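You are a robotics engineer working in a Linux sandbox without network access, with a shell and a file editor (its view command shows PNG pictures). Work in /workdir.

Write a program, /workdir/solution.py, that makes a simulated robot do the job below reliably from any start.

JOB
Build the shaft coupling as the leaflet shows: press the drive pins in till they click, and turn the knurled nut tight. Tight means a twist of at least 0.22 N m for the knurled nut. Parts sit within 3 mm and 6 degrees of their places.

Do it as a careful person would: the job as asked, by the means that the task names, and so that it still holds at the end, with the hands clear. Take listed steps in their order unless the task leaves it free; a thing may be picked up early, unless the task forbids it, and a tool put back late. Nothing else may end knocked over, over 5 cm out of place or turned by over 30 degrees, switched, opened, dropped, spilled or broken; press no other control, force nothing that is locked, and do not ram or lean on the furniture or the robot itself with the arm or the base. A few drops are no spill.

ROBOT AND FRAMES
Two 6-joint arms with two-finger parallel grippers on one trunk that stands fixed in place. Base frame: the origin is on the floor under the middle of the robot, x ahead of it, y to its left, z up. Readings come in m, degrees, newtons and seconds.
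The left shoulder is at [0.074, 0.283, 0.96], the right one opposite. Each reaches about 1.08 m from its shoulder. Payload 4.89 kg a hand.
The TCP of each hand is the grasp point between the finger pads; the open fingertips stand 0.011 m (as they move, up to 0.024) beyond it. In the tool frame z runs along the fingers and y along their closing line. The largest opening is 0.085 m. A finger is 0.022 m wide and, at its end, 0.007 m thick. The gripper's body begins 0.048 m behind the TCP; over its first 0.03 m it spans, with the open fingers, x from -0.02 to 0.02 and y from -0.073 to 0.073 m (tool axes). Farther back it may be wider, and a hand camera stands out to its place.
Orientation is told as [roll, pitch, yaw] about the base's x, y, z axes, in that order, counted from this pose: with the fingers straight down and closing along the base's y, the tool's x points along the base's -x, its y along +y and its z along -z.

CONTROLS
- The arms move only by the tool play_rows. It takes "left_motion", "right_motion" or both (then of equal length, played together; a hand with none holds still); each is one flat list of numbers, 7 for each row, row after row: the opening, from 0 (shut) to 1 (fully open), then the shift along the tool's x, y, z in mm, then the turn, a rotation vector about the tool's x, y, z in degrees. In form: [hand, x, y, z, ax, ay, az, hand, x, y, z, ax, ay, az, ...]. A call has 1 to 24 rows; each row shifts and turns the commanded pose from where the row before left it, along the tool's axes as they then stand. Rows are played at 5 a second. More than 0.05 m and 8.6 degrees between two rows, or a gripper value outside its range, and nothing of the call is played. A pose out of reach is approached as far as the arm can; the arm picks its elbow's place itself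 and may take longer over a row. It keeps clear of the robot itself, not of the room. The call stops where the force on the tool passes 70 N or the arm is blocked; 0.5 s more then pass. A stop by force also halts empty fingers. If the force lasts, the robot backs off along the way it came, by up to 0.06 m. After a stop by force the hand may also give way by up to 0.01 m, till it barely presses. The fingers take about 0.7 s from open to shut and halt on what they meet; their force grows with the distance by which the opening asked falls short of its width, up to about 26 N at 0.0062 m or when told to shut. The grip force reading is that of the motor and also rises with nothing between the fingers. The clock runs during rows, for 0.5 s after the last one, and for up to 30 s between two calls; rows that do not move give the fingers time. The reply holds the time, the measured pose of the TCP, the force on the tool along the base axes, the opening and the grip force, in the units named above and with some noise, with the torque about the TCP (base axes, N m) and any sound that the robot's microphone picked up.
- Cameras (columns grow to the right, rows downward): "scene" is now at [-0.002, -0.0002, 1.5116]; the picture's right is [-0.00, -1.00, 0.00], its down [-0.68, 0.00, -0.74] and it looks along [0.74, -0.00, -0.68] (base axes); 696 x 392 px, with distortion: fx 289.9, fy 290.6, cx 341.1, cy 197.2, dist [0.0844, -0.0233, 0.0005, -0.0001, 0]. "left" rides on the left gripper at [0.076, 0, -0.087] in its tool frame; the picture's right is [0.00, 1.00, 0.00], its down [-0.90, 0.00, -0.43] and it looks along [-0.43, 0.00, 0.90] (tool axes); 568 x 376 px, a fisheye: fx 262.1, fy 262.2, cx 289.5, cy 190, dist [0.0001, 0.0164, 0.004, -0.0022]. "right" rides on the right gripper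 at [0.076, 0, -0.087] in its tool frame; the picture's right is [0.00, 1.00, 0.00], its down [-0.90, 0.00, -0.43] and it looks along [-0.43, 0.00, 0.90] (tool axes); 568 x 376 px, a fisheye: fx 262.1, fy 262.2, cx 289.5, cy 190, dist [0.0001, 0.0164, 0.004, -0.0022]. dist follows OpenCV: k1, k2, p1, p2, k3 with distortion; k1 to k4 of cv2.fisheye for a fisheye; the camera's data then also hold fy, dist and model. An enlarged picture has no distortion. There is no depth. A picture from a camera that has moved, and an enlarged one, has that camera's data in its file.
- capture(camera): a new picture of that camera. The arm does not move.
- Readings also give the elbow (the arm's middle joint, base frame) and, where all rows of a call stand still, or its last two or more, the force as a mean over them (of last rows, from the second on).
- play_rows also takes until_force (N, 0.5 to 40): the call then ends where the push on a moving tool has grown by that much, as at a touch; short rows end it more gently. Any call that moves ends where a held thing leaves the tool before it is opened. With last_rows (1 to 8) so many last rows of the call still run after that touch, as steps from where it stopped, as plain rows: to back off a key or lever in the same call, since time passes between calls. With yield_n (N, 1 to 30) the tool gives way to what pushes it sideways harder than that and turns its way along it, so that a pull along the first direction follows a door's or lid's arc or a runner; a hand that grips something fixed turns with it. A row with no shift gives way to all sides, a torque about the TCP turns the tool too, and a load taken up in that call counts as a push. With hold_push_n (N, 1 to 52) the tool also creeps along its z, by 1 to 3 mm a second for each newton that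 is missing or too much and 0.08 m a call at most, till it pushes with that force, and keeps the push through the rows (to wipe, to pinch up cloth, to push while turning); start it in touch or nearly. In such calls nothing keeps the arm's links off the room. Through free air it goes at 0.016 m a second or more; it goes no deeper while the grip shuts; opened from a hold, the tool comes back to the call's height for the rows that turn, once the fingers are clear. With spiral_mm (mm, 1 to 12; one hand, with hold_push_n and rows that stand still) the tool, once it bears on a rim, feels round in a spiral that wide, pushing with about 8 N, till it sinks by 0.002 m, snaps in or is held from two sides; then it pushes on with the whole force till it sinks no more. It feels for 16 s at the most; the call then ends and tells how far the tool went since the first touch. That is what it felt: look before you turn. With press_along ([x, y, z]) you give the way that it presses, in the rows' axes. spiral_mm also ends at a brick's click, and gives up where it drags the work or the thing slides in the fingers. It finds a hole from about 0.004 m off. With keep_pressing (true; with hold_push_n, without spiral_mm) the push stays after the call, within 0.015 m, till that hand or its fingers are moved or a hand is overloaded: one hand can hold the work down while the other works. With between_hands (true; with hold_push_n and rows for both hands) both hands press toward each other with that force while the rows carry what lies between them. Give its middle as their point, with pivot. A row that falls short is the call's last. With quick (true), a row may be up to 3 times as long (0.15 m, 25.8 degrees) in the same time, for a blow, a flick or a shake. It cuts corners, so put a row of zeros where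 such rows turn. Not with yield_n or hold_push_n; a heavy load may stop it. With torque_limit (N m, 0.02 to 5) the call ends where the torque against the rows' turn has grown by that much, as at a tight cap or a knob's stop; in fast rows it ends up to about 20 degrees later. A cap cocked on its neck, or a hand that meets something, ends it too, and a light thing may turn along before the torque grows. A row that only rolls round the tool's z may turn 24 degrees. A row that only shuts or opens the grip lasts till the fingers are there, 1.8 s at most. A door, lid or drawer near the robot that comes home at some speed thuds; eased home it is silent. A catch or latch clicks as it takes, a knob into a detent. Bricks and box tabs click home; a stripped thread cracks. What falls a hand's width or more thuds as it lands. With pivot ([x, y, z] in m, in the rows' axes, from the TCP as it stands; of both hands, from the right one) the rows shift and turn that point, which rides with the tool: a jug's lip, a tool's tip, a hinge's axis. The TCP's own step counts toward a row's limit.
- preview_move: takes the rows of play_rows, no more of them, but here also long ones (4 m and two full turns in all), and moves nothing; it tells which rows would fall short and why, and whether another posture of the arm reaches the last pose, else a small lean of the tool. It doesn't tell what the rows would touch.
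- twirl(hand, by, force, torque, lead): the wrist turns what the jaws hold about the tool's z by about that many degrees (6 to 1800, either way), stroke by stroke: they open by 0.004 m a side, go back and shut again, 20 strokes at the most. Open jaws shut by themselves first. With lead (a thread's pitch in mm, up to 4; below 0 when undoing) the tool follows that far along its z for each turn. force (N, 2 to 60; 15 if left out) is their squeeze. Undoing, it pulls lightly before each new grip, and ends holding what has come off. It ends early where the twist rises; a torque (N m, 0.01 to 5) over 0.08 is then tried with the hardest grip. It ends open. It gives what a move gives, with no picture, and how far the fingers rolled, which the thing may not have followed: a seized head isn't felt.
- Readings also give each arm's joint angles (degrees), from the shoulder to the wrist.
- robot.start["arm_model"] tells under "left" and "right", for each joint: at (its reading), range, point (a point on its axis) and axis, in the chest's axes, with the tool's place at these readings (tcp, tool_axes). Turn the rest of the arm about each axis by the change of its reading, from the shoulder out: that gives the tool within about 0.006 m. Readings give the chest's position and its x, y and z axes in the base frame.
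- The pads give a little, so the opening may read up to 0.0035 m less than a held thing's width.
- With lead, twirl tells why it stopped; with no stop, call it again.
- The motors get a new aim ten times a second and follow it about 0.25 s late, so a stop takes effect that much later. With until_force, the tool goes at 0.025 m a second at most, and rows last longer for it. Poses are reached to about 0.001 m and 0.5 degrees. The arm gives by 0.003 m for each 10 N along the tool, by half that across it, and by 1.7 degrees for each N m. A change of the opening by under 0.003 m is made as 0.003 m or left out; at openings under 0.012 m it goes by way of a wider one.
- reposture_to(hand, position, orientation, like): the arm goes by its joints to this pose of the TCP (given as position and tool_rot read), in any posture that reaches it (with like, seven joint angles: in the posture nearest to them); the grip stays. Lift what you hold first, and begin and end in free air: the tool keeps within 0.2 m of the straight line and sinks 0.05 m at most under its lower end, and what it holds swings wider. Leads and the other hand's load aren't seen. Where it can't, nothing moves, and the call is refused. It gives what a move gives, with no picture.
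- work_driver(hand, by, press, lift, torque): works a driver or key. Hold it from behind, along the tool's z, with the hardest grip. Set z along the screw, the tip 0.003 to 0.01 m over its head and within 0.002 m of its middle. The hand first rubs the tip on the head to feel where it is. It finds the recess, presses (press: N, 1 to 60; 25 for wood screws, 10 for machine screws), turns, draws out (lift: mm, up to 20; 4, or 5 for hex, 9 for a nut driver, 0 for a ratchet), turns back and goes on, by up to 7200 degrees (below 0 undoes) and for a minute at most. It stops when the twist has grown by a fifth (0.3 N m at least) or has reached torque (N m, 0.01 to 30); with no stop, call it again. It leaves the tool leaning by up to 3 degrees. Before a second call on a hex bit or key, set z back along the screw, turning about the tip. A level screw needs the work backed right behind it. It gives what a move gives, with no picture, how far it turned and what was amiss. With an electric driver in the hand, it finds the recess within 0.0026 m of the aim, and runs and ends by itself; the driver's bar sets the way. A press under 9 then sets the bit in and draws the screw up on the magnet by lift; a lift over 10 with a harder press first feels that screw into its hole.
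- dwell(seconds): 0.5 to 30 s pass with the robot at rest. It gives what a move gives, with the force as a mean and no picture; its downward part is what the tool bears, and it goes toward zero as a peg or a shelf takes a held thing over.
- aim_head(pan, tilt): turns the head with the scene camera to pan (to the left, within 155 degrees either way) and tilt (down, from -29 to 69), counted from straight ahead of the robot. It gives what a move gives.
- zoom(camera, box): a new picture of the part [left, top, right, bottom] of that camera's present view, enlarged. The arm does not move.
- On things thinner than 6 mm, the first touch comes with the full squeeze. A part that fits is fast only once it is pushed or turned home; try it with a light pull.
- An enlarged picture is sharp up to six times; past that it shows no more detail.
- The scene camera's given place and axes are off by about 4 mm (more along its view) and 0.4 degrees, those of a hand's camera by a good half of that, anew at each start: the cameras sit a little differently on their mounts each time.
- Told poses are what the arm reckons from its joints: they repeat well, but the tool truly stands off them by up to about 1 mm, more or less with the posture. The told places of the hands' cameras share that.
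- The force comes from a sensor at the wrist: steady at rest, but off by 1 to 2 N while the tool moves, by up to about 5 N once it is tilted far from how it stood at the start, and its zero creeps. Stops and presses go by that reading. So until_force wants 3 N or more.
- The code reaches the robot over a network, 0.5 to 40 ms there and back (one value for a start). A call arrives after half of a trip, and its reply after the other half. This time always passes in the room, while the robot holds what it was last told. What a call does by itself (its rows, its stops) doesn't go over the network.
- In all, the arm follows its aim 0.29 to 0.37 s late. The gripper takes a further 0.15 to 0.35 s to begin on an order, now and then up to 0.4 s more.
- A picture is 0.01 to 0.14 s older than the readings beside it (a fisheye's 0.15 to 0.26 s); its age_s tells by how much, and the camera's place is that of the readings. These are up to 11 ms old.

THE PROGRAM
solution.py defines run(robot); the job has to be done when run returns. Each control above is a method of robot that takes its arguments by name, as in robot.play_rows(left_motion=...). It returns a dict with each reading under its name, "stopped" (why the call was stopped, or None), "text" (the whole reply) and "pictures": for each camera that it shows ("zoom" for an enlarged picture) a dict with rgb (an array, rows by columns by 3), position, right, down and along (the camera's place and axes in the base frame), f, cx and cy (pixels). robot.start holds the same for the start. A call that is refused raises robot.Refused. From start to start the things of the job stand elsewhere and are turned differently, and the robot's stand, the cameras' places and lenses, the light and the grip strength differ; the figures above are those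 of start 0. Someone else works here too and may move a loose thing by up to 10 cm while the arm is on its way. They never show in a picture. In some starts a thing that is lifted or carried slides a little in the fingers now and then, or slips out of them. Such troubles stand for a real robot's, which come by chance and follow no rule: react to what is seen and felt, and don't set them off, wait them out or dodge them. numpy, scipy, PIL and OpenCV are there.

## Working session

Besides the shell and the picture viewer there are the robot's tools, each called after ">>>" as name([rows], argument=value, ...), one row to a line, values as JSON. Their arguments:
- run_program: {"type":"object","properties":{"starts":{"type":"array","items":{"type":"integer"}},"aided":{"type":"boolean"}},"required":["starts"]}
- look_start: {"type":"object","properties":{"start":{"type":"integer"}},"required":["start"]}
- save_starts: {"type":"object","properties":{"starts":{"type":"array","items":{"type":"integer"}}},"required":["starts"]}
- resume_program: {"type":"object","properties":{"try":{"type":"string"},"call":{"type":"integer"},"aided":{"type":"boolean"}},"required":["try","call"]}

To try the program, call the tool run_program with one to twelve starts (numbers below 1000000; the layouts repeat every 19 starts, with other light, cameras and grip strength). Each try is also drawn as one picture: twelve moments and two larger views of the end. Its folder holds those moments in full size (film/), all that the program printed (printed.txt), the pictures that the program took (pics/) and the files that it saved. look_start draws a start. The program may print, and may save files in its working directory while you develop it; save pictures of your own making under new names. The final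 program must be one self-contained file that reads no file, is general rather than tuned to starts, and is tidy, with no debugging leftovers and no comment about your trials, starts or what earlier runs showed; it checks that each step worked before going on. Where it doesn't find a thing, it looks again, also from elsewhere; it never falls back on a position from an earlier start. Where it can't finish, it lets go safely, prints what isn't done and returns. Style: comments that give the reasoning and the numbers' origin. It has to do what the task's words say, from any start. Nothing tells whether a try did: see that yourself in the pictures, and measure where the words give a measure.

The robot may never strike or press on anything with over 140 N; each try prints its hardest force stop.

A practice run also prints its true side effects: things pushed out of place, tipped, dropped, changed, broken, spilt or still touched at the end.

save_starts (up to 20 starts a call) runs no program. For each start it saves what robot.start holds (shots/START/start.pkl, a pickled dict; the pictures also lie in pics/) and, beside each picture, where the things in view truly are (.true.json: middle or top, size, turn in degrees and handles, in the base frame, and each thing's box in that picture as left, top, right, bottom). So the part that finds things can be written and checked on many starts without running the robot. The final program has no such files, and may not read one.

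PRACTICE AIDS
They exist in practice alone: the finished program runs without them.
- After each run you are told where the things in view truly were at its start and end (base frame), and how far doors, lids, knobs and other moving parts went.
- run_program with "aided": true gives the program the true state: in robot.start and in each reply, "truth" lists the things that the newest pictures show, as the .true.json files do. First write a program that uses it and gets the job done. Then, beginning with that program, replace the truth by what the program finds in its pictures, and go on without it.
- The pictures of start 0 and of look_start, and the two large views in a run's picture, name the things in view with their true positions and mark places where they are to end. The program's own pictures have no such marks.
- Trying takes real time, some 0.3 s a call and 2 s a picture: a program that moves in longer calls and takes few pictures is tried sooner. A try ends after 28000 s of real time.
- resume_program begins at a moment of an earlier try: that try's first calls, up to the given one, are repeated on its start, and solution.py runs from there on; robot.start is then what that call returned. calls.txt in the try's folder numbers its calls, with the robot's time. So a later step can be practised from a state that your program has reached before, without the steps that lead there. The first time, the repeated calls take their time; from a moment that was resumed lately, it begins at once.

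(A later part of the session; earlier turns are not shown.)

```bash
cd /workdir; cat src/f_job.py | tail -n +331
```

```text
    def hanging_on(self, part):
        """The seat that a pin or a bush has entered, if a push may yet bring it home."""
        if part.kind in TAMPS and part.perched and part.axis[2] > 0.9:
            return next((seat for seat in self.bench.seats(part.kind)
                         if gap(part.middle, seat.foot) < 8 * MM and seat not in self.tamped), None)
        return None

    def rise(self, arm):
        """Opens a little, and goes straight up to where the hand can open wide."""
        arm.held = None
        arm.grip(min(arm.width + RELEASE_PLAY, FULL_OPENING))
        up = self.planner.hover(arm, arm.T, self.bench.things())
        arm.move(shifted(arm.T, 0.06 * Z) if up is None else up, step=0.012, rest=0)
        arm.grip(FULL_OPENING)

    def pick(self, plan):
        """Looks at the part from just above, grips it and lifts it; False if that came to nothing."""
        arm, kind, bench, planner = plan.arm, plan.part.kind, self.bench, self.planner
        self.travel(arm, planner.hover(arm, plan.T, bench.things(but=[plan.part])))
        arm.grip(FULL_OPENING)
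        view = arm.look(around(plan.part.middle, 0.035 + 0.75 * plan.part.shape.radius, 0.01, 0.01))
        part = bench.recognise(view, plan.part)
        dev_view(self, view, "sight")  # DEV
        dbg(*(["not there"] if part is None else ["seen", ((part.middle - plan.part.middle) / MM).round(1), dev_truth(self, part)]))  # DEV
        if part is None:
            self.look_around(arm, plan.part.middle)
            return False
        part.cramped = part.perched or plan.part.cramped and not plan.part.perched
        plan = planner.plan(part, plan.places, [arm], [plan.tilt])
        if plan is None or self.hanging_on(part):
            dbg("no plan after sight")  # DEV
            return False
        above = planner.hover(arm, plan.T, bench.things(but=[part]))
        arm.asked = plan.width + play(part)
        self.travel(arm, above)
        if arm.move(plan.T, step=5 * MM, rest=1, until_force=8) and arm.T[2, 3] > plan.T[2, 3] + 3 * MM:
            dbg("BUMP", ((arm.T[:3, 3] - plan.T[:3, 3]) / MM).round(1))  # DEV
            planner.failed.append(plan.T)
            arm.move(above, step=0.012)
            return False
        arm.settle(plan.T, (0.5 if kind == "knurled nut" else 1.2) * MM)
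        arm.width = plan.width
        arm.grip(STEPS[kind].squeeze)
        if STEPS[kind].squeeze and not part.cramped and not is_lying(part):
            self.ease_grip(arm, part)
            above = pose(above[:3, 3] - plan.T[:3, 3] + arm.T[:3, 3], arm.T[:3, :3])
        held = part.moved(inverse(arm.T))
        dbg("gripped", arm.opening, self.reading[arm.hand + "_gripper_force"], ((arm.T[:3, 3] - plan.T[:3, 3]) / MM).round(1), arm.force)  # DEV
        if is_askew(part):  # it may have swivelled between the pads
            arm.width = max(arm.opening, STEPS[kind].squeeze + 2 * MM, 0.01)
        if not -4.5 * MM < arm.opening - arm.width < 2 * MM:
            dbg("BAD GRIP")  # DEV
            planner.failed.append(plan.T)
            arm.grip(max(arm.opening, plan.width) + RELEASE_PLAY)
            arm.move(above, step=0.012)
            return False
        bench.loose.remove(part)
        arm.held = held.moved(pose([0, -held.middle[1], 0]))  # the fingers centre it
        if gap(part.middle, bench.base.foot) < 0.01:  # it has to come off the shaft first
            if kind == "knurled nut":
                self.twirl(arm, -1, force=26)
            above = shifted(arm.T, Z * (bench.base.foot[2] + bench.base.shape.top + 0.015 - arm.held.moved(arm.T).lowest()))
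        self.shift(arm, above, step=0.01, rest=0)
        return True

    def ease_grip(self, arm, bush):
        """A bush is not quite round. Where it is widest the grip pinches its bore, and it would wedge
        on the pin; that shows as over 1.8 N. So it is taken again a little farther round."""
        first, others = arm.T, self.bench.things(but=[bush])
        turns = [turned(first, rot(Z * angle), bush.foot) for angle in (22, -22, 11, -11)]
        for T in [T for T in turns if self.planner.crowding(arm, T, 0.03, others, margin=0.6) < np.inf][::2]:
            force = arm.grip_force()
            dbg("force %.1f" % force)  # DEV
            if force < 1.8:
                return
            arm.grip(0.03)
            arm.move(T)
            arm.settle(T, 1 * MM)
            arm.grip(STEPS[bush.kind].squeeze)

    def put(self, arm, places):
        """Takes the held part to one of the places, or else sets it down where there is room."""
        bench, planner = self.bench, self.planner
        for _ in range(5):
            _, place, T, short = planner.best_place(arm, arm.held, arm.width, places)
            if place is None:
                break
            if place not in bench.free_seats:
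                if self.set_down(arm, place, T):
                    return
                continue
            over = shifted(T, planner.approach(place) * Z)
            # The hub would hide the base from the camera, so it stops short to look.
            stops = [shifted(over, -d * heading(azimuth(over[:3, 0]))) for d in (0.06, 0.04) if len(place.shape.holes)]
            self.travel(arm, next((stop for stop in stops if planner.crowding(
                arm, stop, arm.width, bench.things(), 6 * MM, arm.held) < np.inf), over))
            if self.measure_held(arm) > 3 * MM:
                continue  # the grip has changed, so the plan is made anew
            view = arm.look(np.vstack([around(bench.base.foot, 0.05, 0, 0.02), around(place.foot, 0.02)]))
            self.measure_coupling(view, hiders=[arm.held.moved(arm.T)])
            dev_view(self, view, "over", arm)  # DEV
            T = self.aligned(arm.held, T, place)
            try:
                on = self.insert(arm, place, T, short)
            except Lost:  # right over its seat, it may well have dropped on to it
                on = True
            if on:
                self.release(arm, place)
                return
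            dbg("NOT IN")  # DEV
            self.shift(arm, shifted(T, planner.approach(place) * Z), step=0.01)
        self.put_aside(arm)

    def put_aside(self, arm):
        """Sets the held part down on a free spot: upright or lying if the grip allows, else as it hangs."""
        dbg("PUT ASIDE")  # DEV
        spots = self.planner.spots(arm.held.moved(arm.T))
        for places in spots:
            for _ in range(2):
                _, place, T, _ = self.planner.best_place(arm, arm.held, arm.width, places)
                if place and self.set_down(arm, place, T):
                    return
        T = self.planner.touch(arm, [places[0].middle for places in spots[:4]])
        if T is None:
            raise Unfinished(f"there is no room to set the {arm.held.kind} down")
        self.travel(arm, shifted(T, 0.06 * Z))
        self.let_go_here(arm)

    def let_go_here(self, arm):
        """Lowers the held part until it rests on something, and lets go."""
        arm.move(shifted(arm.T, Z * (self.bench.height - arm.T[2, 3])), step=2 * MM, until_force=4)
        part = arm.held.moved(arm.T)
        lean = min((*LEANS[part.kind], 180), key=lambda lean: abs(np.cos(np.radians(lean)) - part.axis[2]))
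        self.bench.loose.append(self.bench.resting(part.kind, lean, azimuth(part.axis), part.middle))
        self.rise(arm)

    def set_down(self, arm, place, T):
        """Stands or lays the held part on the bench; False if the grip or the bench has changed."""
        bench = self.bench
        self.travel(arm, shifted(T, self.planner.approach(place) * Z))
        slid = self.measure_held(arm)
        view = arm.look(around(place.middle, 0.06))
        view.hiders.append(arm.held.moved(arm.T))
        bench.survey(view)
        if slid > 3 * MM or clearance(place.skin(), bench.loose) < 0.012:
            return False
        T = self.aligned(arm.held, T, place)
        self.shift(arm, shifted(T, 3 * MM * Z), step=5 * MM, rest=0, until_force=8)
        arm.move(shifted(T, -2 * MM * Z), step=0.7 * MM, rest=0, until_force=3)
        bench.loose.append(place)
        self.rise(arm)
        return True

    @staticmethod
    def aligned(held, T, place):
        """The tool pose next to T that has the held part just at its place."""
        part = held.moved(T)
        R = swing(part.axis, place.axis)
        if len(part.shape.holes):
            R = rot(Z * wrap(azimuth(place.T[:3, 0]) - azimuth(R @ part.T[:3, 0]), 60)) @ R
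        return shifted(turned(T, R, part.foot), place.foot - part.foot)

    def insert(self, arm, seat, T, short):
        """Lowers the held part on to its seat, where the tool is at T; False if it bears on a rim."""
        kind = arm.held.kind
        entry, home = STEPS[kind].entry, arm.held.moved(T).foot

        def left():
            return arm.held.moved(arm.T).foot[2] - home[2]

        if gap(arm.T[:3, 3], T[:3, 3]) > 2 * MM:
            self.shift(arm, pose([*T[:2, 3], arm.T[2, 3]], T[:3, :3]), step=0.02, rest=0)
        mouth = shifted(T, (entry + 3 * MM) * Z)
        if self.shift(arm, mouth, step=5 * MM, rest=1, until_force=8) and left() > entry + 6 * MM:
            return False
        arm.settle(mouth, 0.6 * MM)
        self.heard = ""
        # The pin's tip may have to spread the squeezed bush, which is felt as a touch but soon gives.
        for _ in range(3 if kind == "rubber bush" else 1):
            stopped = self.shift(arm, shifted(T, (short or -1 * MM) * Z), 1, step=2.5 * MM, rest=0, until_force=5)
            dbg("lowered", bool(stopped), "left %.1f" % (left() / MM), "short", short, "miss", ((arm.T[:2, 3] - T[:2, 3]) / MM).round(1), arm.force, self.heard)  # DEV
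            if not stopped or SLIP in stopped or left() < short + 2 * MM:
                break
        if kind == "rubber bush":  # once the pin's tip is in, it can be pushed on from above
            return left() < entry - 3 * MM and gap(arm.held.moved(arm.T).foot, home) < 4 * MM
        if kind == "knurled nut":
            if left() < entry / 2:  # its faces look alike, but upside down it slides over the thread
                arm.held.T = arm.held.T @ pose(arm.held.shape.top * Z, rot(180 * X))
                return False
            self.tighten(arm, seat)
            return True
        on_rim = left() > entry - (1 if kind == "drive pin" else 3) * MM
        if kind == "drive pin":
            self.press(arm, 22, on_rim)  # it snaps in at under 20 N
            if "snap" not in self.heard and not on_rim and left() > entry - 3 * MM:
                self.press(arm, 22, True)
            if "snap" in self.heard:
                self.fast.add(seat)
        elif stopped and on_rim:
            self.press(arm, 10, True)
        return seat in self.fast or left() < entry - 3 * MM

    def press(self, arm, push, feel):
        """Pushes the held part straight down; with feel, it first feels round for its way in."""
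        z0 = arm.T[2, 3]  # DEV
        options = dict(hold_push_n=push, press_along=[float(v) for v in -Z @ arm.T[:3, :3]])
        self.carry(arm, lambda: arm.play([np.zeros(6)] * 8, **options, **({"spiral_mm": 3} if feel else {})))
        dbg("pressed", push, feel, "%.1f" % ((arm.T[2, 3] - z0) / MM), arm.force, self.heard)  # DEV

    def twirl(self, arm, way, **options):
        """Turns the nut until the robot has a reason to stop, and returns that. A call lasts a minute,
        some three turns; the thread takes seven."""
        for _ in range(5):
            self.twirls -= 1
            if self.twirls < 0:
                raise Unfinished("the nut does not come tight")
            stopped = self.call("twirl", hand=arm.hand, by=way * 1080, lead=way * PITCH, **options)["stopped"]
            dbg("twirl", self.reading["fingers rolled"], stopped)  # DEV
            if stopped:
                return stopped
        return ""

    def tighten(self, arm, seat):
        arm.held = None  # the thread holds it now, and each call ends with the jaws open
        self.fast.discard(seat)
        for _ in range(2):
            stopped = self.twirl(arm, 1, force=20, torque=TIGHT)
            if "torque asked" in stopped:
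                self.fast.add(seat)
            if seat in self.fast or not stopped:
                break
        arm.width = arm.opening - RELEASE_PLAY

    def release(self, arm, seat):
        """Lets go of a part on its seat, and sees that it is home."""
        self.rise(arm)
        self.tamped.discard(seat)
        if not self.inspect(arm, seat) and seat.kind in TAMPS:
            self.tamp(seat)

    def tamp(self, seat):
        """Pushes a pin that has not clicked, or a bush that hangs on its pin, home with the shut fingertips."""
        dbg("TAMP")  # DEV
        self.tamped.add(seat)
        top, self.heard = seat.foot + seat.shape.top * Z, ""
        for arm in sorted(self.arms, key=lambda arm: arm.parked):
            if self.planner.touch(arm, [top]) is not None:
                height = self.poke(arm, [top], *TAMPS[seat.kind])
                # Its click may have gone unheard, but a pin that stops a push at full depth is in.
                if seat.kind == "drive pin" and ("snap" in self.heard or height and abs(height - top[2]) < 1.2 * MM):
                    self.fast.add(seat)
                self.inspect(arm, seat)
                return

    def inspect(self, arm, seat):
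        """Whether the seat has its part. For a pin, having been pressed in is proof enough."""
        view = arm.look(np.vstack([seat.skin(), around(self.bench.base.foot, 0.05, 0, 0.02), around(seat.foot, 0.02)]))
        self.measure_coupling(view, hiders=[seat])
        self.check_seat(view, seat)
        if seat.kind == "drive pin" and seat in self.fast and seat in self.bench.free_seats:
            self.bench.fit_in(seat, seat)
        dev_view(self, view, "inspect")  # DEV
        return seat not in self.bench.free_seats

    def check_seat(self, view, seat):
        """Counts a part as fitted if it is seen home on that seat, and, if it is a pin or the nut, is fast."""
        coupling, entry = self.bench.coupling(), STEPS[seat.kind].entry
        part = seat.moved(pose(Z * entry / 2))
        part = part.moved(pose(view.search([part], entry / 2 + 2 * MM, coupling, ways=(Z, 0.02 * X))[1]))
        part = part.moved(view.refine([part], (0.3, 0.3, 2, 0, 0, len(part.shape.holes)), coupling))
        score, high = view.score([part], coupling), part.foot[2] - seat.foot[2]
        dbg("inspect", "%.2f" % score, ((part.foot - seat.foot) / MM).round(1))  # DEV
        # The job allows 3 mm, and a part that has stuck on its way is off by far more.
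        home = score > PLAIN_TO_SEE[HUE_OF[seat.kind]] and abs(high) < 2.5 * MM
        if home and (seat in self.fast or seat.kind not in ("drive pin", "knurled nut")):
            self.bench.fit_in(part.moved(pose(-high * Z)), seat)


def run(robot):
    job = Job(robot)
    for task in (job.run, job.withdraw):
        try:
            task()
        except Exception as why:  # whatever went wrong, the hands are still to be taken clear
            print("Stopped:", repr(why))
            dbg(__import__("traceback").format_exc())  # DEV
    undone = job.undone()
    print("Not done: " + ", ".join(f"{count} x {kind}" for kind, count in undone.items()) if undone else
          f"The coupling is built, and its nut has been turned to {TIGHT} N m.")
```

```bash
cd /workdir; cat src/c_bench.py
```

```text
# ---------------------------------------------------------------- the bench

USUAL_BENCH = 0.74  # a work bench's usual height; only a first guess, the hands' cameras measure it
MAT = 4 * MM  # the thickness of the mat under the base
RACK = 20 * MM  # the height of the red rack
WITHIN_REACH = Box(pose([0.7, 0, USUAL_BENCH]), [0.45, 0.9, 0])  # shoulders at x = 0.07, arms 1.08 m long
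NEEDED = {"drive pin": 6, "rubber bush": 6, "spacer ring": 1, "hub flange": 1, "collared bush": 1,
          "thick washer": 1, "knurled nut": 1}  # in the leaflet's order
# Hues as (log red/green, log blue/green) less those of the bench top, which cancels the light's
# and the camera's cast; and the parts that come in each, largest first.
HUES = {"bench": (0, 0), "grey": (0.15, 0.13), "brass": (0.46, -0.53), "rubber": (0.88, -0.66), "red": (1.2, 0.08)}
KINDS = {"rubber": ("rubber bush",), "brass": ("collared bush", "spacer ring"),
         "grey": ("hub flange", "knurled nut", "thick washer", "drive pin")}
HUE_OF = {kind: hue for hue, kinds in KINDS.items() for kind in kinds}
# How well a part's edges agree with a close look, at the least. Matt rubber and brass mostly give
# 0.8 to 0.9; steel, which mirrors its surroundings, 0.5 to 0.8.
SURE = {"rubber": 0.65, "brass": 0.6, "grey": 0.45}
# The angles off upright at which a part can rest. A pin or a collared bush lies on its collar and
# one end; the plain rings are the same either way up.
LEANS = {"drive pin": (0, 95.1), "collared bush": (0, 78.5, 180), "hub flange": (0,),
         "rubber bush": (0, 90), "spacer ring": (0, 90), "thick washer": (0, 90), "knurled nut": (0, 90)}
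SLANTS = {"drive pin": (30, 60, 125), "collared bush": (30, 55, 110, 150)}  # propped up; for the rest 20 and 45


def plumb_box(outline, low, high):
    """The smallest upright box round a level outline."""
    (x, y), size, angle = cv2.minAreaRect(np.float32(outline / MM))
    return Box(pose([x * MM, y * MM, (low + high) / 2], rot(Z * angle)), [*np.array(size) * MM / 2, (high - low) / 2])


def straight_edge(pixels):
    """The line, in homogeneous form, on which most of a row of pixels lie."""
    points = np.c_[pixels, np.ones(len(pixels))]
    some = points[::len(points) // 16 + 1]
    lines = np.array([np.cross(a, b) for a, b in itertools.combinations(some, 2)])
    lines /= np.linalg.norm(lines[:, :2], axis=1, keepdims=True)
    return lines[np.minimum(np.abs(lines @ points.T), 3).sum(1).argmin()]


class Colours:
    """A picture's hue masks and its brightness, both judged against the bench top. plain masks a
    surface whose colour is the top's plus the offset."""

    def __init__(self, view, plain, offset=0.0):
        log = np.log(cv2.GaussianBlur(view.rgb, (0, 0), 1.0) + 6)
        colour = np.dstack([log[..., 0] - log[..., 1], log[..., 2] - log[..., 1], log[..., 1]])
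        colour -= np.median(colour[plain][::7], axis=0) - offset
        nearest = np.argmin([(colour[..., 0] - r) ** 2 + (colour[..., 1] - b) ** 2 for r, b in HUES.values()], 0)
        self.hue = {name: nearest == k for k, name in enumerate(HUES)}
        # Where a warm hue meets the green top, they blend into a grey fringe.
        self.hue["grey"] &= ~morph(nearest > 1, cv2.MORPH_DILATE, 7)
        self.colour, self.brightness = colour, colour[..., 2]


class Bench:
    """What is known of the bench: its furniture, the coupling so far, and the loose parts."""

    def __init__(self, view):
        self.height = USUAL_BENCH
        self.fitted, self.loose, self.strange = [], [], []
        self.not_there = []  # parts that a close look did not bear out
        self.map_furniture(view)
        guesses = [Part("base", pose(self.mat.middle + Z * (MAT / 2 - SHAPES["base"].foot), rot(Z * yaw)))
                   for yaw in range(0, 60, 10)]
        _, shift, base = max(((*view.search([guess], 0.035), guess) for guess in guesses), key=lambda found: found[0])
        base = base.moved(pose(shift))
        self.base = base.moved(view.refine([base], (5, 5, 0, 0, 0, 5)))
        if view.score([self.base]) < 0.3:
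            raise Unfinished("the base flange is not to be seen")
        spots = {1: [np.zeros(3)], 6: [HOLE_CIRCLE * heading(60 * k) for k in range(6)]}
        self.free_seats = [Part(kind, self.base.T @ pose(spot + STEPS[kind].seat * Z))
                           for kind, count in NEEDED.items() for spot in spots[count]]

    def map_furniture(self, view):
        """Outlines the top, the mat, the rack and the leaflet in a picture of the whole bench."""
        colours = Colours(view, view.cover([Box(pose([0.8, 0, self.height]), [0.2, 0.5, 0])]))
        top = hull(largest_patch(morph(colours.hue["bench"], cv2.MORPH_OPEN, 15)))
        self.top = plumb_box(view.on_plane(top, self.height)[:, :2], self.height - 0.03, self.height)
        on_top = view.cover([self.face()])

        def footprint(mask, height):
            # A block's footprint lies under its picture both at its foot's level and at its top's.
            patch = largest_patch(morph(morph(mask & on_top, cv2.MORPH_CLOSE, 25), cv2.MORPH_OPEN, 51))
            if not len(patch):
                raise Unfinished("the bench does not look as the leaflet's job needs it")
            low, high = (hull(view.on_plane(hull(patch), self.height + h) / MM) for h in (0, height))
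            return plumb_box(cv2.intersectConvexConvex(low, high)[1][:, 0] * MM, self.height, self.height + height)

        self.mat = footprint(colours.hue["grey"] & (colours.brightness < -0.4), MAT)
        self.mat_colour = np.median(colours.colour[view.cover([self.mat]) & (colours.brightness < -0.4)], axis=0)
        self.rack = footprint(colours.hue["red"], RACK)
        self.leaflet = self.find_leaflet(view, colours)

    def find_leaflet(self, view, colours):
        """The bright card stands on its lower edge; its upper edge, as long, gives its lean."""
        above = view.cover([Box(shifted(self.top.T, 0.2 * Z), self.top.half * [1, 0.9, 12])])
        white = colours.brightness > np.percentile(colours.brightness[above], 97) - 0.15
        patch = largest_patch(morph(white & above, cv2.MORPH_CLOSE, 9))
        sides = []
        for k, way in ((1, -1), (0, 1), (1, 1), (0, -1)):  # lower, left, upper and right side
            ordered = patch[np.argsort(way * patch[:, k])]
            sides.append(straight_edge(ordered[np.unique(ordered[:, 1 - k], return_index=True)[1]]))
        corners = np.cross(sides, np.roll(sides, 1, 0))
        corners = corners[:, :2] / corners[:, 2:]
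        feet = view.on_plane(corners[:2], self.height)
        along = unit(feet[1] - feet[0])
        ways = np.array([np.cross(along, Z), Z])
        up = least_squares(lambda v: (view.project(feet + v @ ways) - corners[:1:-1]).ravel(), [0.1, 0.3]).x @ ways
        R = np.array([np.cross(along, unit(up)), along, unit(up)]).T
        half = [5 * MM, gap(*feet) / 2 + 3 * MM, np.linalg.norm(up) / 2 + 3 * MM]
        return Box(pose(feet.mean(0) + up / 2 + R[:, 0] * 4 * MM, R), half)

    def face(self):
        """The top's face, short of its rim."""
        return Box(shifted(self.top.T, Z * self.top.half[2]), self.top.half * [1, 1, 0] - [0.02, 0.02, 0])

    def coupling(self):
        return [self.base, *self.fitted]

    def move_coupling(self, T):
        for part in self.coupling() + self.free_seats:
            part.T = T @ part.T

    def seats(self, kind):
        """The places on the coupling that are free for a part of that kind."""
        return [seat for seat in self.free_seats if seat.kind == kind]

    def fit_in(self, part, seat):
        self.free_seats.remove(seat)
        self.fitted.append(part)

    def things(self, but=()):
        """All that stands on the bench."""
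        everything = [self.mat, self.rack, self.leaflet, *self.coupling(), *self.loose, *self.strange]
        return [thing for thing in everything if thing not in but]

    def level(self, point):
        """The height on which a part would rest there."""
        for block in (self.rack, self.mat):
            if block.distance(np.array([*point[:2], block.middle[2]])) <= 0:
                return block.middle[2] + block.half[2]
        return self.height

    def resting(self, kind, lean, yaw, point):
        """A part at rest with its middle over the point."""
        part = Part(kind, pose(R=rot(Z * yaw) @ rot(Y * lean)))
        return part.moved(pose([*(point - part.middle)[:2], self.level(point) - part.lowest()]))

    def survey(self, view):
        """Brings the loose parts up to date with all that the view shows."""
        region = view.cover([self.face()]) & view.cover([WITHIN_REACH])
        region &= ~view.cover([*view.hiders, self.leaflet], 4 * MM)
        bare = region & ~view.cover([self.rack, *self.coupling(), *self.loose], 2 * MM)
        top, mat = bare & ~view.cover([self.mat]), bare & view.cover([self.mat])
        if bare.sum() < 2000:
            return
        colours = Colours(view, top) if top.sum() > 0.25 * mat.sum() else Colours(view, mat, self.mat_colour)
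        # Grey on the dark mat counts only where it is brighter than the mat, or darker than a shadow.
        contrast = colours.brightness - (np.median(colours.brightness[mat]) if mat.sum() > 500 else self.mat_colour[2])
        colours.hue["grey"] &= ~view.cover([self.mat], 4 * MM) | (contrast > 0.3) | (contrast < -0.45)
        view.hue, doubtful = colours.hue, []
        for part in list(self.loose):
            if not part.perched and view.shows(part.skin(), self.things(but=[part, self.mat])).mean() > 0.7:
                self.loose.remove(part)
                merit, again = self.fit(view, colours, [part] if self.seats(part.kind) else [], 9 * MM)
                self.loose += [again] if merit > 0.95 else []
                doubtful += [again] if 0.6 < merit <= 0.95 else []
        self.strange = [thing for thing in self.strange if not view.shows(thing.middle[None], border=30)[0]]
        for hue, kinds in KINDS.items():
            known = self.fitted + self.loose + [self.base] * (hue == "grey")
            mask = colours.hue[hue] & region & ~view.cover(known, 3.5 * MM)
            self.discover(view, colours, [kind for kind in kinds if self.seats(kind)], mask)
        self.loose += [part for part in doubtful if clearance(part.skin(), self.loose) > 0]

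    def discover(self, view, colours, kinds, mask):
        """Explains patch after patch of the mask by one of the kinds; the rest are strange things."""
        scale = view.pixel_size(view.on_plane(np.array(mask.shape[::-1]) / 2, self.height))
        mask = morph(morph(mask, cv2.MORPH_OPEN, 2.5 * MM / scale), cv2.MORPH_CLOSE, 6 * MM / scale)
        while len(patch := largest_patch(mask)):
            spot = view.on_plane(patch.mean(0), self.height)
            area, width = len(patch) * view.pixel_size(spot) ** 2, np.ptp(patch, axis=0).max() * view.pixel_size(spot)
            if area < 110 * MM ** 2:  # a third of a pin
                return
            best, found = 0.75, None
            for toppled, kind in itertools.product((False, True), kinds):
                # A patch holds a fifth of a part at the least, and a few of them at the most.
                size = 2 * SHAPES[kind].radius * max(SHAPES[kind].top, SHAPES[kind].radius)
                if 0.2 < area / size < 6 and not (toppled and best > 1.2):
                    guesses = [self.resting(kind, lean, yaw, spot) for lean in LEANS[kind] if (lean > 0) == toppled
                               for yaw in self.yaws(kind, lean)]
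                    guesses = [g.moved(pose(view.on_plane(patch.mean(0), g.middle[2]) - g.middle)) for g in guesses]
                    merit, part = self.fit(view, colours, guesses, width / 2, patch)
                    merit -= 0.2 * (toppled and kind != "drive pin")  # only pins topple easily
                    if merit > best:
                        best, found = merit, part
            if found:
                self.loose.append(found)
                mask &= ~view.cover([found], 3.5 * MM)
                continue
            mask[patch[:, 1], patch[:, 0]] = False
            box = plumb_box(view.on_plane(hull(patch), self.height + 5 * MM)[:, :2], self.height, self.height + 0.02)
            # It is neither a fringe, nor furniture, nor on the coupling, where a hunt sees better.
            if box.half.min() > 4 * MM and box.radius < 0.1 and gap(box.middle, self.base.foot) > self.base.shape.radius:
                self.strange.append(box)

    @staticmethod
    def yaws(kind, lean):
        if kind == "hub flange" and not lean:
            return range(0, 60, 10)
        if lean == 90:  # either end of a ring may count as its top; the nearer one is easier to reach
            return range(90, 270, 15)
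        return range(0, 360 if lean % 180 else 1, 15)

    def fit(self, view, colours, guesses, span, patch=None):
        """(merit, part) for the guess that fits best within span, or (0, None). The merit adds the
        agreement of the edges to how well the part and the patch of its hue cover each other."""
        best, found = 0, None
        if not guesses:
            return best, found
        kind, near = guesses[0].kind, guesses[0].middle
        others = [thing for thing in self.things(but=[self.mat]) if gap(thing.middle, near) < thing.radius + 0.1]
        hue = colours.hue[HUE_OF[kind]]
        tint = np.float32(hue)
        searched = sorted(((*view.search([g], span, others, tint=tint), g) for g in guesses), key=lambda s: -s[0])
        for _, shift, part in searched[:3]:
            part = part.moved(pose(shift))
            # If the search ended on another level, the part stands elsewhere on the line of sight.
            height = part.middle[2] + self.level(part.middle) - part.lowest()
            part = part.moved(pose(view.on_plane(view.project(part.middle), height) - part.middle))
            turn = 8 if abs(part.axis[2]) < 0.9 or len(part.shape.holes) else 0
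            part = part.moved(view.refine([part], (4, 4, 0, 0, 0, turn), others))
            beside = [other for other in others if isinstance(other, Part)]
            before = [other for other in beside if view.pixel_size(other.middle) < view.pixel_size(part.middle)]
            covered = view.cover([part]) & ~view.cover(before)
            if not covered.any() or clearance(part.skin(), beside) < -3 * MM:
                continue
            edges, fill = view.score([part], others), hue[covered].mean()
            # Of the grey parts only the washer is black, though it may catch the light.
            black = np.median(colours.brightness[covered]) < -0.75
            if HUE_OF[kind] == "grey" and black != (kind == "thick washer"):
                edges -= 0.35 if black else 0.17
            share = 1 if patch is None else covered[patch[:, 1], patch[:, 0]].mean()
            if DEBUG: print("   ", part.kind, part.middle.round(3), part.axis.round(2), "edges %.2f fill %.2f share %.2f" % (edges, fill, share))  # DEV
            if edges > SURE[HUE_OF[kind]] - 0.25 and share > 0.2 and edges + fill * share > best:
                best, found = edges + fill * share, part
        return best, found

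    def recognise(self, view, part):
        """A known part as a close view shows it, or None. Where its known pose fits poorly, all
        resting poses are tried, and then any pose."""
        sure = SURE[HUE_OF[part.kind]]
        best, found, something = sure - 0.23, None, part.perched
        self.survey(view)
        for attempt in ("known", "resting", "any"):
            if attempt == "known" and part.perched:
                self.loose.remove(part)
                self.perch(view, [(part.moved(pose(dz * MM * Z)), 0) for dz in (0, -4, 4)])
            elif attempt == "resting":
                self.survey(view)
            elif attempt == "any" and something:
                self.hunt(view, part.kind, part.middle, 0.02)
            near = [other for other in self.loose if other.kind == part.kind and gap(other.middle, part.middle) < 0.03]
            if near:
                other, something = min(near, key=lambda other: gap(other.middle, part.middle)), True
                self.loose.remove(other)
                things, turn = self.things(but=[self.mat]), 3 * (is_lying(other) or len(other.shape.holes) > 0)
                other = other.moved(view.refine([other], (1, 1, 0.5, 0, 0, turn), things))
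                # With six freedoms to fit, a perched part scores a little higher than it deserves.
                if (score := view.score([other], things) - 0.08 * (other.perched and not part.perched)) > best:
                    best, found = score, other
                dbg("sight", attempt, "%.2f" % score, other.middle.round(3), other.axis.round(2))  # DEV
            if best > sure:
                break
        (self.loose if found else self.not_there).append(found or part)
        return found

    def hunt(self, view, kind, point, span):
        """Looks near the point for a part in any pose: one that has fallen on or against something."""
        rest, guesses = view.without(self.coupling() + self.loose), []
        tint = np.float32(view.hue[HUE_OF[kind]]) if view.hue and HUE_OF[kind] != "grey" else None

        def likeliest(parts, span, handicap):
            searched = sorted(((*rest.search([part], span, tint=tint), part) for part in parts), key=lambda s: -s[0])
            guesses.extend((part.moved(pose(shift)), handicap) for _, shift, part in searched[:4])

        heights = {self.level(point)}
        if gap(point, self.base.foot) < span + self.base.shape.radius:
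            # The base's face, and from the first bush on the level of the bushes' tops and the hub's face.
            heights |= {self.base.foot[2], self.base.foot[2] + 0.024 * (len(self.fitted) > 6)}
        for lean, height in itertools.product(LEANS[kind] + SLANTS.get(kind, (20, 45)), heights):
            parts = [self.resting(kind, lean, yaw, point) for yaw in self.yaws(kind, lean)]
            parts = [part.moved(pose(Z * (height - part.lowest()))) for part in parts]
            likeliest(parts, span, 0.06 * (lean not in LEANS[kind]))
        # It may also hang on its way on to a seat, upright or aslant.
        slants = [np.eye(3)] + [rot(lean * heading(yaw)) for lean in (12, 28, 48) for yaw in range(0, 360, 45)]
        for seat in self.seats(kind):
            if gap(seat.foot, point) < span:
                likeliest([seat.moved(shifted(turned(np.eye(4), R, seat.middle), height * Z)) for R in slants
                           for height in np.arange(3 * MM, STEPS[kind].entry + 9 * MM, 6 * MM)], 5 * MM, 0)
        self.perch(view, guesses)

    def perch(self, view, guesses):
        """Fits each (part, handicap) in all six freedoms, and takes the best for a perched part."""
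        things, rest = self.things(but=[self.mat, *self.strange]), view.without(self.coupling() + self.loose)
        best, found = SURE[HUE_OF[guesses[0][0].kind]] - 0.13, None
        for part, handicap in guesses:
            for span in (5 * MM, 2 * MM):
                part = part.moved(pose(rest.search([part], span, things)[1]))
                part = part.moved(view.refine([part], (3, 3, 3, 8, 8, 8), things))
                if len(part.shape.holes):
                    spun = [Part(part.kind, part.T @ pose(R=rot(Z * angle))) for angle in range(0, 60, 4)]
                    part = max(spun, key=lambda other: view.score([other], things))
            # Edges that known parts explain count half, and a part that is mostly hidden proves little.
            score = (view.score([part], things) + rest.score([part], things)) / 2
            score *= min(1, view.shows(part.skin(), things).mean() / 0.7)
            if view.hue and HUE_OF[part.kind] != "grey" and score > best:  # steel takes on any hue
                score *= min(1, view.hue[HUE_OF[part.kind]][view.cover([part])].mean() / 0.45)
            score -= handicap + 0.12 * sum(part.is_like(other) for other in self.not_there)
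            # Nothing sinks deeper into another thing than a pin's collar does into a hole.
            solid = [thing for thing in things if not is_threaded_on(part, thing)]
            if score > best and clearance(part.skin(), solid) > -4.5 * MM and part.lowest() > self.height - 3 * MM:
                best, found = score, part
        if DEBUG and found: print("   hunt", found.kind, "%.2f" % best, found.middle.round(3), found.axis.round(2))  # DEV
        if found:
            self.strange = [thing for thing in self.strange if clearance(found.skin(), [thing]) > 5 * MM]
            R = rot(Z * azimuth(found.axis)) @ rot(Y * np.degrees(np.arccos(np.clip(found.axis[2], -1, 1))))
            self.loose.append(Part(found.kind, found.T if len(found.shape.holes) else pose(found.foot, R), perched=True))
DEBUG = False  # DEV
```

```bash
cd /workdir; cat src/a_geometry.py
```

```text
import copy
import functools
import itertools
from collections import namedtuple

import cv2
import numpy as np
from scipy.optimize import least_squares
from scipy.spatial.transform import Rotation

MM = 1e-3
X, Y, Z = np.eye(3)
HANDS = ("left", "right")
FINGERS_DOWN = np.diag([-1.0, 1.0, -1.0])  # the tool's axes at roll = pitch = yaw = 0


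class Unfinished(Exception):
    """The job cannot go on; the text says why."""


# ---------------------------------------------------------------- poses


def unit(v):
    return v / np.maximum(np.linalg.norm(v, axis=-1, keepdims=True), 1e-12)


def heading(degrees):
    return np.array([np.cos(np.radians(degrees)), np.sin(np.radians(degrees)), 0.0])


def azimuth(v):
    return np.degrees(np.arctan2(v[1], v[0]))


def wrap(degrees, period=360.0):
    return (degrees + period / 2) % period - period / 2


def rot(vector):
    """Rotation matrix of a rotation vector in degrees."""
    return cv2.Rodrigues(np.radians(np.asarray(vector, float)))[0]


def rotvec(R):
    return Rotation.from_matrix(R).as_rotvec(degrees=True)


def swing(a, b):
    """The shortest rotation from direction a to direction b."""
    axis = np.cross(a, b)
    return rot(unit(axis) * np.degrees(np.arctan2(np.linalg.norm(axis), a @ b)))


def pose(p=(0, 0, 0), R=np.eye(3)):
    T = np.eye(4)
    T[:3, :3], T[:3, 3] = R, p
    return T


def inverse(T):
    return pose(-T[:3, :3].T @ T[:3, 3], T[:3, :3].T)


def apply(T, points):
    return points @ T[:3, :3].T + T[:3, 3]


def shifted(T, by):
    return pose(T[:3, 3] + by, T[:3, :3])


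def turned(T, R, about):
    return pose(about + R @ (T[:3, 3] - about), R @ T[:3, :3])


def gap(a, b):
    """Level distance between two points."""
    return float(np.hypot(a[0] - b[0], a[1] - b[1]))


# ---------------------------------------------------------------- solids


class Box:
    def __init__(self, T, half):
        self.T, self.half = T, np.asarray(half, float)
        self.middle, self.radius = T[:3, 3], float(np.linalg.norm(self.half))

    @classmethod
    def between(cls, low, high):
        low, high = np.array(low) * MM, np.array(high) * MM
        return cls(pose((low + high) / 2), np.abs(high - low) / 2)

    def moved(self, T):
        return Box(T @ self.T, self.half)

    def distance(self, points):
        d = np.abs((points - self.middle) @ self.T[:3, :3]) - self.half
        return np.linalg.norm(np.maximum(d, 0), axis=-1) + np.minimum(d.max(-1), 0)

    def hides(self, points, eye):
        start = (points - self.middle) @ self.T[:3, :3]
        way = (eye - points) @ self.T[:3, :3] + 1e-12
        a, b = (-self.half - start) / way, (self.half - start) / way
        enter, leave = np.minimum(a, b).max(1), np.maximum(a, b).min(1)
        return (enter < leave) & (leave > 0) & (enter < 1)

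    def hulls(self, grow=0.0):
        return [apply(self.T, np.array(list(itertools.product((-1, 1), repeat=3))) * (self.half + grow))]

    def skin(self, spacing):
        grid = np.stack(np.meshgrid(*[np.linspace(-h, h, int(2 * h / spacing) + 2) for h in self.half]), -1)
        grid = grid.reshape(-1, 3)
        return apply(self.T, grid[(np.abs(grid) > self.half - 1e-9).any(1)])


def circle(radius, z, n, x=0.0, y=0.0):
    """Points on a level circle, and its tangents there."""
    a = np.linspace(0, 2 * np.pi, n, endpoint=False)
    return (np.c_[x + radius * np.cos(a), y + radius * np.sin(a), np.full(n, z)],
            np.c_[-np.sin(a), np.cos(a), np.zeros(n)])


HOLE_CIRCLE = 44 * MM  # radius on which the base's and the hub's six holes lie


class Shape:
    """A turned part. Each profile lists (height, radius) in mm from the foot up: the outside,
    the bore, and the mouths of the six holes."""

    def __init__(self, outer, bore=(), holes=()):
        self.outer, self.bore, self.holes = (np.reshape(p, (-1, 2)) * MM for p in (outer, bore, holes))
        self.foot, self.top = self.outer[0, 0], self.outer[-1, 0]
        self.radius = self.outer[:, 1].max()
        self.walls = [(z0, z1, r0) for (z0, r0), (z1, r1) in zip(self.outer, self.outer[1:]) if r0 == r1]
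        # For distances the part is a stack of drums that take in the chamfers at their ends.
        self.drums = [(max(self.foot, z0 - c0), min(self.top, z1 + c1), r) for z0, z1, r in self.walls
                      for c0, c1 in [(self._chamfer(z0, r, -1), self._chamfer(z1, r, 1))]]
        # Every corner of a profile is a circular edge between two faces.
        lines = [(np.zeros(3), self.outer, 1), (np.zeros(3), self.bore, -1)]
        lines += [(HOLE_CIRCLE * heading(60 * k), self.holes, -1) for k in range(6)]
        edges = []
        for centre, profile, way in lines:
            steps = unit(np.diff(profile, axis=0))
            faces = [(-1, 0) if profile is not self.holes else (0, way), *(way * np.c_[-steps[:, 1], steps[:, 0]]), (1, 0)]
            for k, (z, r) in enumerate(profile):
                outward, tangents = circle(1, 0, int(np.clip(r / (0.18 * MM), 28, 100)))
                edges.append((centre + r * outward + z * Z, tangents,
                              np.stack([up * Z + out * outward for up, out in faces[k:k + 2]], 1)))
        self.points, self.tangents, self.faces = (np.concatenate(e) for e in zip(*edges))
        self.skin = np.vstack([circle(r, z, int(8 + r / MM))[0] for z0, z1, r in self.drums
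                               for z in np.linspace(z0, z1, int((z1 - z0) / (8 * MM)) + 2)])

    def _chamfer(self, z, r, way):
        k = int(np.flatnonzero((self.outer[:, 0] == z) & (self.outer[:, 1] == r))[0]) + way
        return abs(self.outer[k, 0] - z) if 0 <= k < len(self.outer) else 0.0

    def contains(self, points):
        """Which points lie in the material, by more than a hair."""
        hair = 0.04 * MM
        r, z = np.hypot(points[..., 0], points[..., 1]), points[..., 2]
        heights = self.outer[:, 0] + 1e-9 * np.arange(len(self.outer))
        limit = np.minimum(*(np.interp(z + d, heights, self.outer[:, 1], 0, 0) for d in (-hair, hair)))
        inside = r < limit - hair
        if len(self.bore):
            inside &= r > np.interp(z, *self.bore.T) + hair
        if len(self.holes):
            a = np.radians(wrap(np.degrees(np.arctan2(points[..., 1], points[..., 0])), 60))
            inside &= np.hypot(r * np.cos(a) - HOLE_CIRCLE, r * np.sin(a)) > np.interp(z, *self.holes.T) + hair
        return inside

    def edges(self, eye):
        """Points and tangents of all circular edges and of the walls' outlines as seen from eye,
        and which of them are contours: there the surface turns out of sight."""
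        points, tangents = [self.points], [self.tangents]
        for z0, z1, r in self.walls:
            if np.hypot(*eye[:2]) > r:
                # Seen nearly end on, a wall's outline is short in the picture and counts for little.
                z = np.linspace(z0, z1, 2 + int((z1 - z0) / MM * np.hypot(*unit(eye)[:2])))
                for side in (-1, 1):
                    a = azimuth(eye) + side * np.degrees(np.arccos(r / np.hypot(*eye[:2])))
                    points.append(r * heading(a) + z[:, None] * Z)
                    tangents.append(np.tile(Z, (len(z), 1)))
        contour = np.ones(sum(map(len, points)), bool)
        contour[:len(self.points)] = (self.faces * (eye - self.points)[:, None]).sum(2).prod(1) < 0
        return np.vstack(points), np.vstack(tangents), contour


def ring(radius, height, chamfer, bore, lead):
    return Shape([(0, radius - chamfer), (chamfer, radius), (height - chamfer, radius), (height, radius - chamfer)],
                 [(0, bore + lead), (lead, bore), (height - lead, bore), (height, bore + lead)])


# The parts' profiles, measured in enlarged pictures of the hand cameras. The base's heights
# count from the face of its flange.
SHAPES = {
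    "base": Shape([(-18, 61), (-17, 62), (-1, 62), (0, 61), (0, 10), (50, 10), (52, 8), (52, 6), (71.5, 6),
                   (72.5, 5), (75, 5)], holes=[(-0.8, 5.3), (0, 6.1)]),
    "drive pin": Shape([(0, 4), (1, 5), (12, 5), (12, 7.6), (12.4, 8), (15.6, 8), (16, 7.6), (16, 6), (38, 6),
                        (40, 4)]),
    "rubber bush": ring(11, 22, 1.5, 6.3, 1),
    "spacer ring": ring(19, 10, 0.6, 10.3, 1),
    "hub flange": Shape([(0, 61.4), (0.6, 62), (11.4, 62), (12, 61.4), (12, 25), (13, 24), (35, 24), (36, 23)],
                        [(0, 15.8), (1.5, 14.3), (35.2, 14.3), (36, 15.1)], [(11.4, 11.5), (12, 12.1)]),
    "collared bush": Shape([(0, 13), (1, 14), (30, 14), (30, 19.4), (30.6, 20), (37.4, 20), (38, 19.4)],
                           [(0, 11.5), (1.2, 10.3), (37.4, 10.3), (38, 10.9)]),
    "thick washer": ring(18, 9, 0.6, 6.4, 1),
    "knurled nut": ring(16.7, 16, 1.1, 6.2, 0.6),
}


class Part:
    """A turned part at a pose whose z runs from its foot to its top. A perched part rests on or
    against something else, not flat on the bench; a cramped one has no room for the usual grip."""

    def __init__(self, kind, T, perched=False):
        self.kind, self.shape, self.T = kind, SHAPES[kind], T
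        self.perched = self.cramped = perched
        self.radius = float(np.hypot(self.shape.radius, (self.shape.top - self.shape.foot) / 2))

    @property
    def foot(self):
        return self.T[:3, 3]

    @property
    def axis(self):
        return self.T[:3, 2]

    @property
    def middle(self):
        return self.foot + self.axis * (self.shape.foot + self.shape.top) / 2

    def moved(self, T):
        return Part(self.kind, T @ self.T, self.perched)

    def is_like(self, other):
        return self.kind == other.kind and gap(self.middle, other.middle) < 0.012 and abs(self.axis @ other.axis) > 0.95

    def skin(self):
        return apply(self.T, self.shape.skin)

    def lowest(self):
        return self.foot[2] + min(z * self.axis[2] - r * np.hypot(*self.axis[:2]) for z, r in self.shape.outer)

    def hulls(self, grow=0.0):
        return [apply(self.T, np.vstack([circle(r + grow, z, 24)[0] for z in (z0 - grow, z1 + grow)]))
                for z0, z1, r in self.shape.drums]

    def distance(self, points):
        local = (points - self.foot) @ self.T[:3, :3]
        r, z = np.hypot(local[..., 0], local[..., 1]), local[..., 2]
        best = np.inf
        for z0, z1, radius in self.shape.drums:
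            a, b = r - radius, np.maximum(z0 - z, z - z1)
            best = np.minimum(best, np.hypot(np.maximum(a, 0), np.maximum(b, 0)) + np.minimum(np.maximum(a, b), 0))
        return best

    def hides(self, points, eye):
        """Walks each line of sight through the part's bounding sphere, finely at first."""
        way = unit(eye - points)
        along = ((self.middle - points) * way).sum(1)
        reach2 = self.radius ** 2 - ((self.middle - points) ** 2).sum(1) + along ** 2
        reach = np.sqrt(np.maximum(reach2, 0))
        near = (reach2 > 0) & (along + reach > 0)
        t0, t1 = np.maximum(along - reach, 0)[near, None], (along + reach)[near, None]
        t = t0 + (t1 - t0) * np.linspace(0.03, 1, 36) ** 2
        walk = points[near, None] + way[near, None] * t[..., None]
        hidden = np.zeros(len(points), bool)
        hidden[near] = self.shape.contains((walk - self.foot) @ self.T[:3, :3]).any(1)
        return hidden


def is_threaded_on(part, thing):
    """Whether the part has entered the thing's bore or one of its holes, which distance() takes for solid."""
    if not isinstance(thing, Part) or part.axis @ thing.axis < 0.9:
        return False
    holes = [HOLE_CIRCLE * heading(60 * k) for k in range(6) if len(thing.shape.holes)]
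    return any(gap(part.foot, mouth) < 4 * MM for mouth in apply(thing.T, np.array([np.zeros(3), *holes])))


def distances(points, things, most):
    """The least distance from the points to each of the things, up to most."""
    low, high = points.min(0), points.max(0)
    return [min(most, thing.distance(points).min())
            if np.linalg.norm(thing.middle - np.clip(thing.middle, low, high)) < thing.radius + most else most
            for thing in things]


def clearance(points, things, most=0.05):
    return min([most, *distances(points, things, most)])


# ---------------------------------------------------------------- the hand

FULL_OPENING = 0.085


def tip_reach(opening):
    """How far the fingertips stand beyond the TCP: they swing on links of 57.5 mm, which gives
    the 11 mm (open) to 24 mm that the manual names."""
    return np.sqrt(0.0575 ** 2 - (opening / 2 - 0.0057) ** 2) - 0.033


def hand_boxes(opening):
    """The gripper in its tool frame (mm; from the manual, and from side views of the hand)."""
    w, tip = opening / 2 / MM, tip_reach(opening) / MM

    def link(y0, z0, y1, z1, half_width):
        R = rot(X * -np.degrees(np.arctan2(y1 - y0, z1 - z0)))
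        return Box(pose(np.array([0, y0 + y1, z0 + z1]) / 2 * MM, R),
                   np.array([half_width, 6, np.hypot(y1 - y0, z1 - z0) / 2]) * MM)

    finger = [Box.between((-11, w, tip - 37.5), (11, w + 7, tip)),  # pad
              Box.between((-7.5, w + 7, tip - 40), (7.5, w + 13.5, tip - 6)),  # its backing
              Box.between((-13.5, w + 1, tip - 57), (13.5, w + 31, tip - 39)),  # knuckle
              link(13, -82, w + 6, tip - 52, 19.5), link(61, -84, w + 25, tip - 51, 13.5)]
    body = [Box.between((-18, -25, -70), (18, 25, -48)), Box.between((-18, -62, -100), (18, 62, -66)),
            Box.between((-52, -16, -120), (-30, 16, -82)),  # plug housing
            Box(pose(np.array([82, 0, -98]) * MM, rot(Y * -25.5)), np.array([17, 17, 17]) * MM),  # camera
            Box.between((35, -6, -120), (72, 6, -98))]  # its bracket
    return finger + [box.moved(pose(R=rot(Z * 180))) for box in finger] + body


OPEN_HAND = hand_boxes(FULL_OPENING)


class HandModel:
    """Point clouds of the gripper's surface, kept by opening to the millimetre."""

    clouds = {}

    @classmethod
    def points(cls, opening):
        key = round(opening / MM)
        if key not in cls.clouds:
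            boxes = hand_boxes(key * MM)
            fine = [box.skin(6 * MM) for k, box in enumerate(boxes) if k in (0, 1, 5, 6)]
            coarse = [box.skin(13 * MM) for k, box in enumerate(boxes) if k not in (0, 1, 5, 6)]
            barrel = [circle(38 * MM, z * MM, 16)[0] for z in range(-98, -243, -16)]
            cls.clouds[key] = np.vstack(fine), np.vstack(coarse + barrel)
        return cls.clouds[key]


class Kinematics:
    """Closed-form joints of one arm, in the posture in which the arms stand: elbow up, wrist
    behind the hand. The lengths come from the robot's own arm model."""

    def __init__(self, start, hand):
        model = start["arm_model"][hand]
        point, axis = np.array(model["point"]), np.array(model["axis"])
        self.root = point[0] + start["chest position"]
        self.side = -np.sign(axis[0][2])  # the two arms mirror each other
        self.limits = np.array(model["range"])[[0, 1, 3, 4, 5, 6]]
        across = axis[1]
        self.upper = np.linalg.norm(np.cross(point[3] - point[1], across))
        self.fore = np.linalg.norm(np.cross(point[4] - point[3], across))
        self.offset = (point[5] - point[0]) @ across
        self.elbow_offset = (point[4] - point[0]) @ across
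        self.wrist = abs((point[6] - point[5]) @ axis[5])
        self.hand = abs((np.array(model["tcp"]) - point[5]) @ axis[6])

    def solve(self, T, margin=1.0):
        """(joint angles, centres of the wrist's and forearm's housings), or None. With margin 1
        the elbow stays bent by 16 degrees and every joint 8 degrees off its stops."""
        z = T[:3, 2]
        wrist = T[:3, 3] - self.hand * z
        d = wrist - self.root
        if np.hypot(d[0], d[1]) < 0.25:
            return None
        plane = azimuth(d) - np.degrees(np.arcsin(self.offset / np.hypot(d[0], d[1])))
        out, across = heading(plane), heading(plane + 90)
        if abs(z @ across) > 0.9:  # too near the wrist's singular posture
            return None
        link = unit(np.cross(z, across))
        r, h = (d - self.wrist * link) @ out, (d - self.wrist * link)[2]
        cos_elbow = (r * r + h * h - self.upper ** 2 - self.fore ** 2) / (2 * self.upper * self.fore)
        if cos_elbow > np.cos(np.radians(16 * margin)):
            return None
        elbow = np.arccos(max(cos_elbow, -1))
        shoulder = np.arctan2(r, h) - np.arctan2(self.fore * np.sin(elbow), self.upper + self.fore * cos_elbow)
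        q = np.degrees([-self.side * np.radians(plane), shoulder, elbow,
                        shoulder + elbow + np.arctan2(link[2], link @ out),
                        np.pi / 2 + self.side * np.arcsin(z @ across),
                        self.side * np.arctan2(np.cross(link, T[:3, 0]) @ z, -link @ T[:3, 0])])
        if (q < self.limits[:, 0] + 8 * margin).any() or (q > self.limits[:, 1] - 8 * margin).any():
            return None
        first = wrist - self.wrist * link
        beside = first + (self.elbow_offset - self.offset) * across
        if q[4] > 100:  # the wrist folds the hand back beside its own housing, of some 65 mm radius
            housing = apply(inverse(T), np.linspace(first, beside + 0.06 * unit(beside - first), 8))
            if clearance(housing, OPEN_HAND, 0.1) < 0.095:
                return None
        bend = self.root + self.elbow_offset * across + self.upper * (np.sin(shoulder) * out + np.cos(shoulder) * Z)
        return q, np.vstack([wrist, first, (first + beside) / 2, np.linspace(beside, bend, 5)])
```

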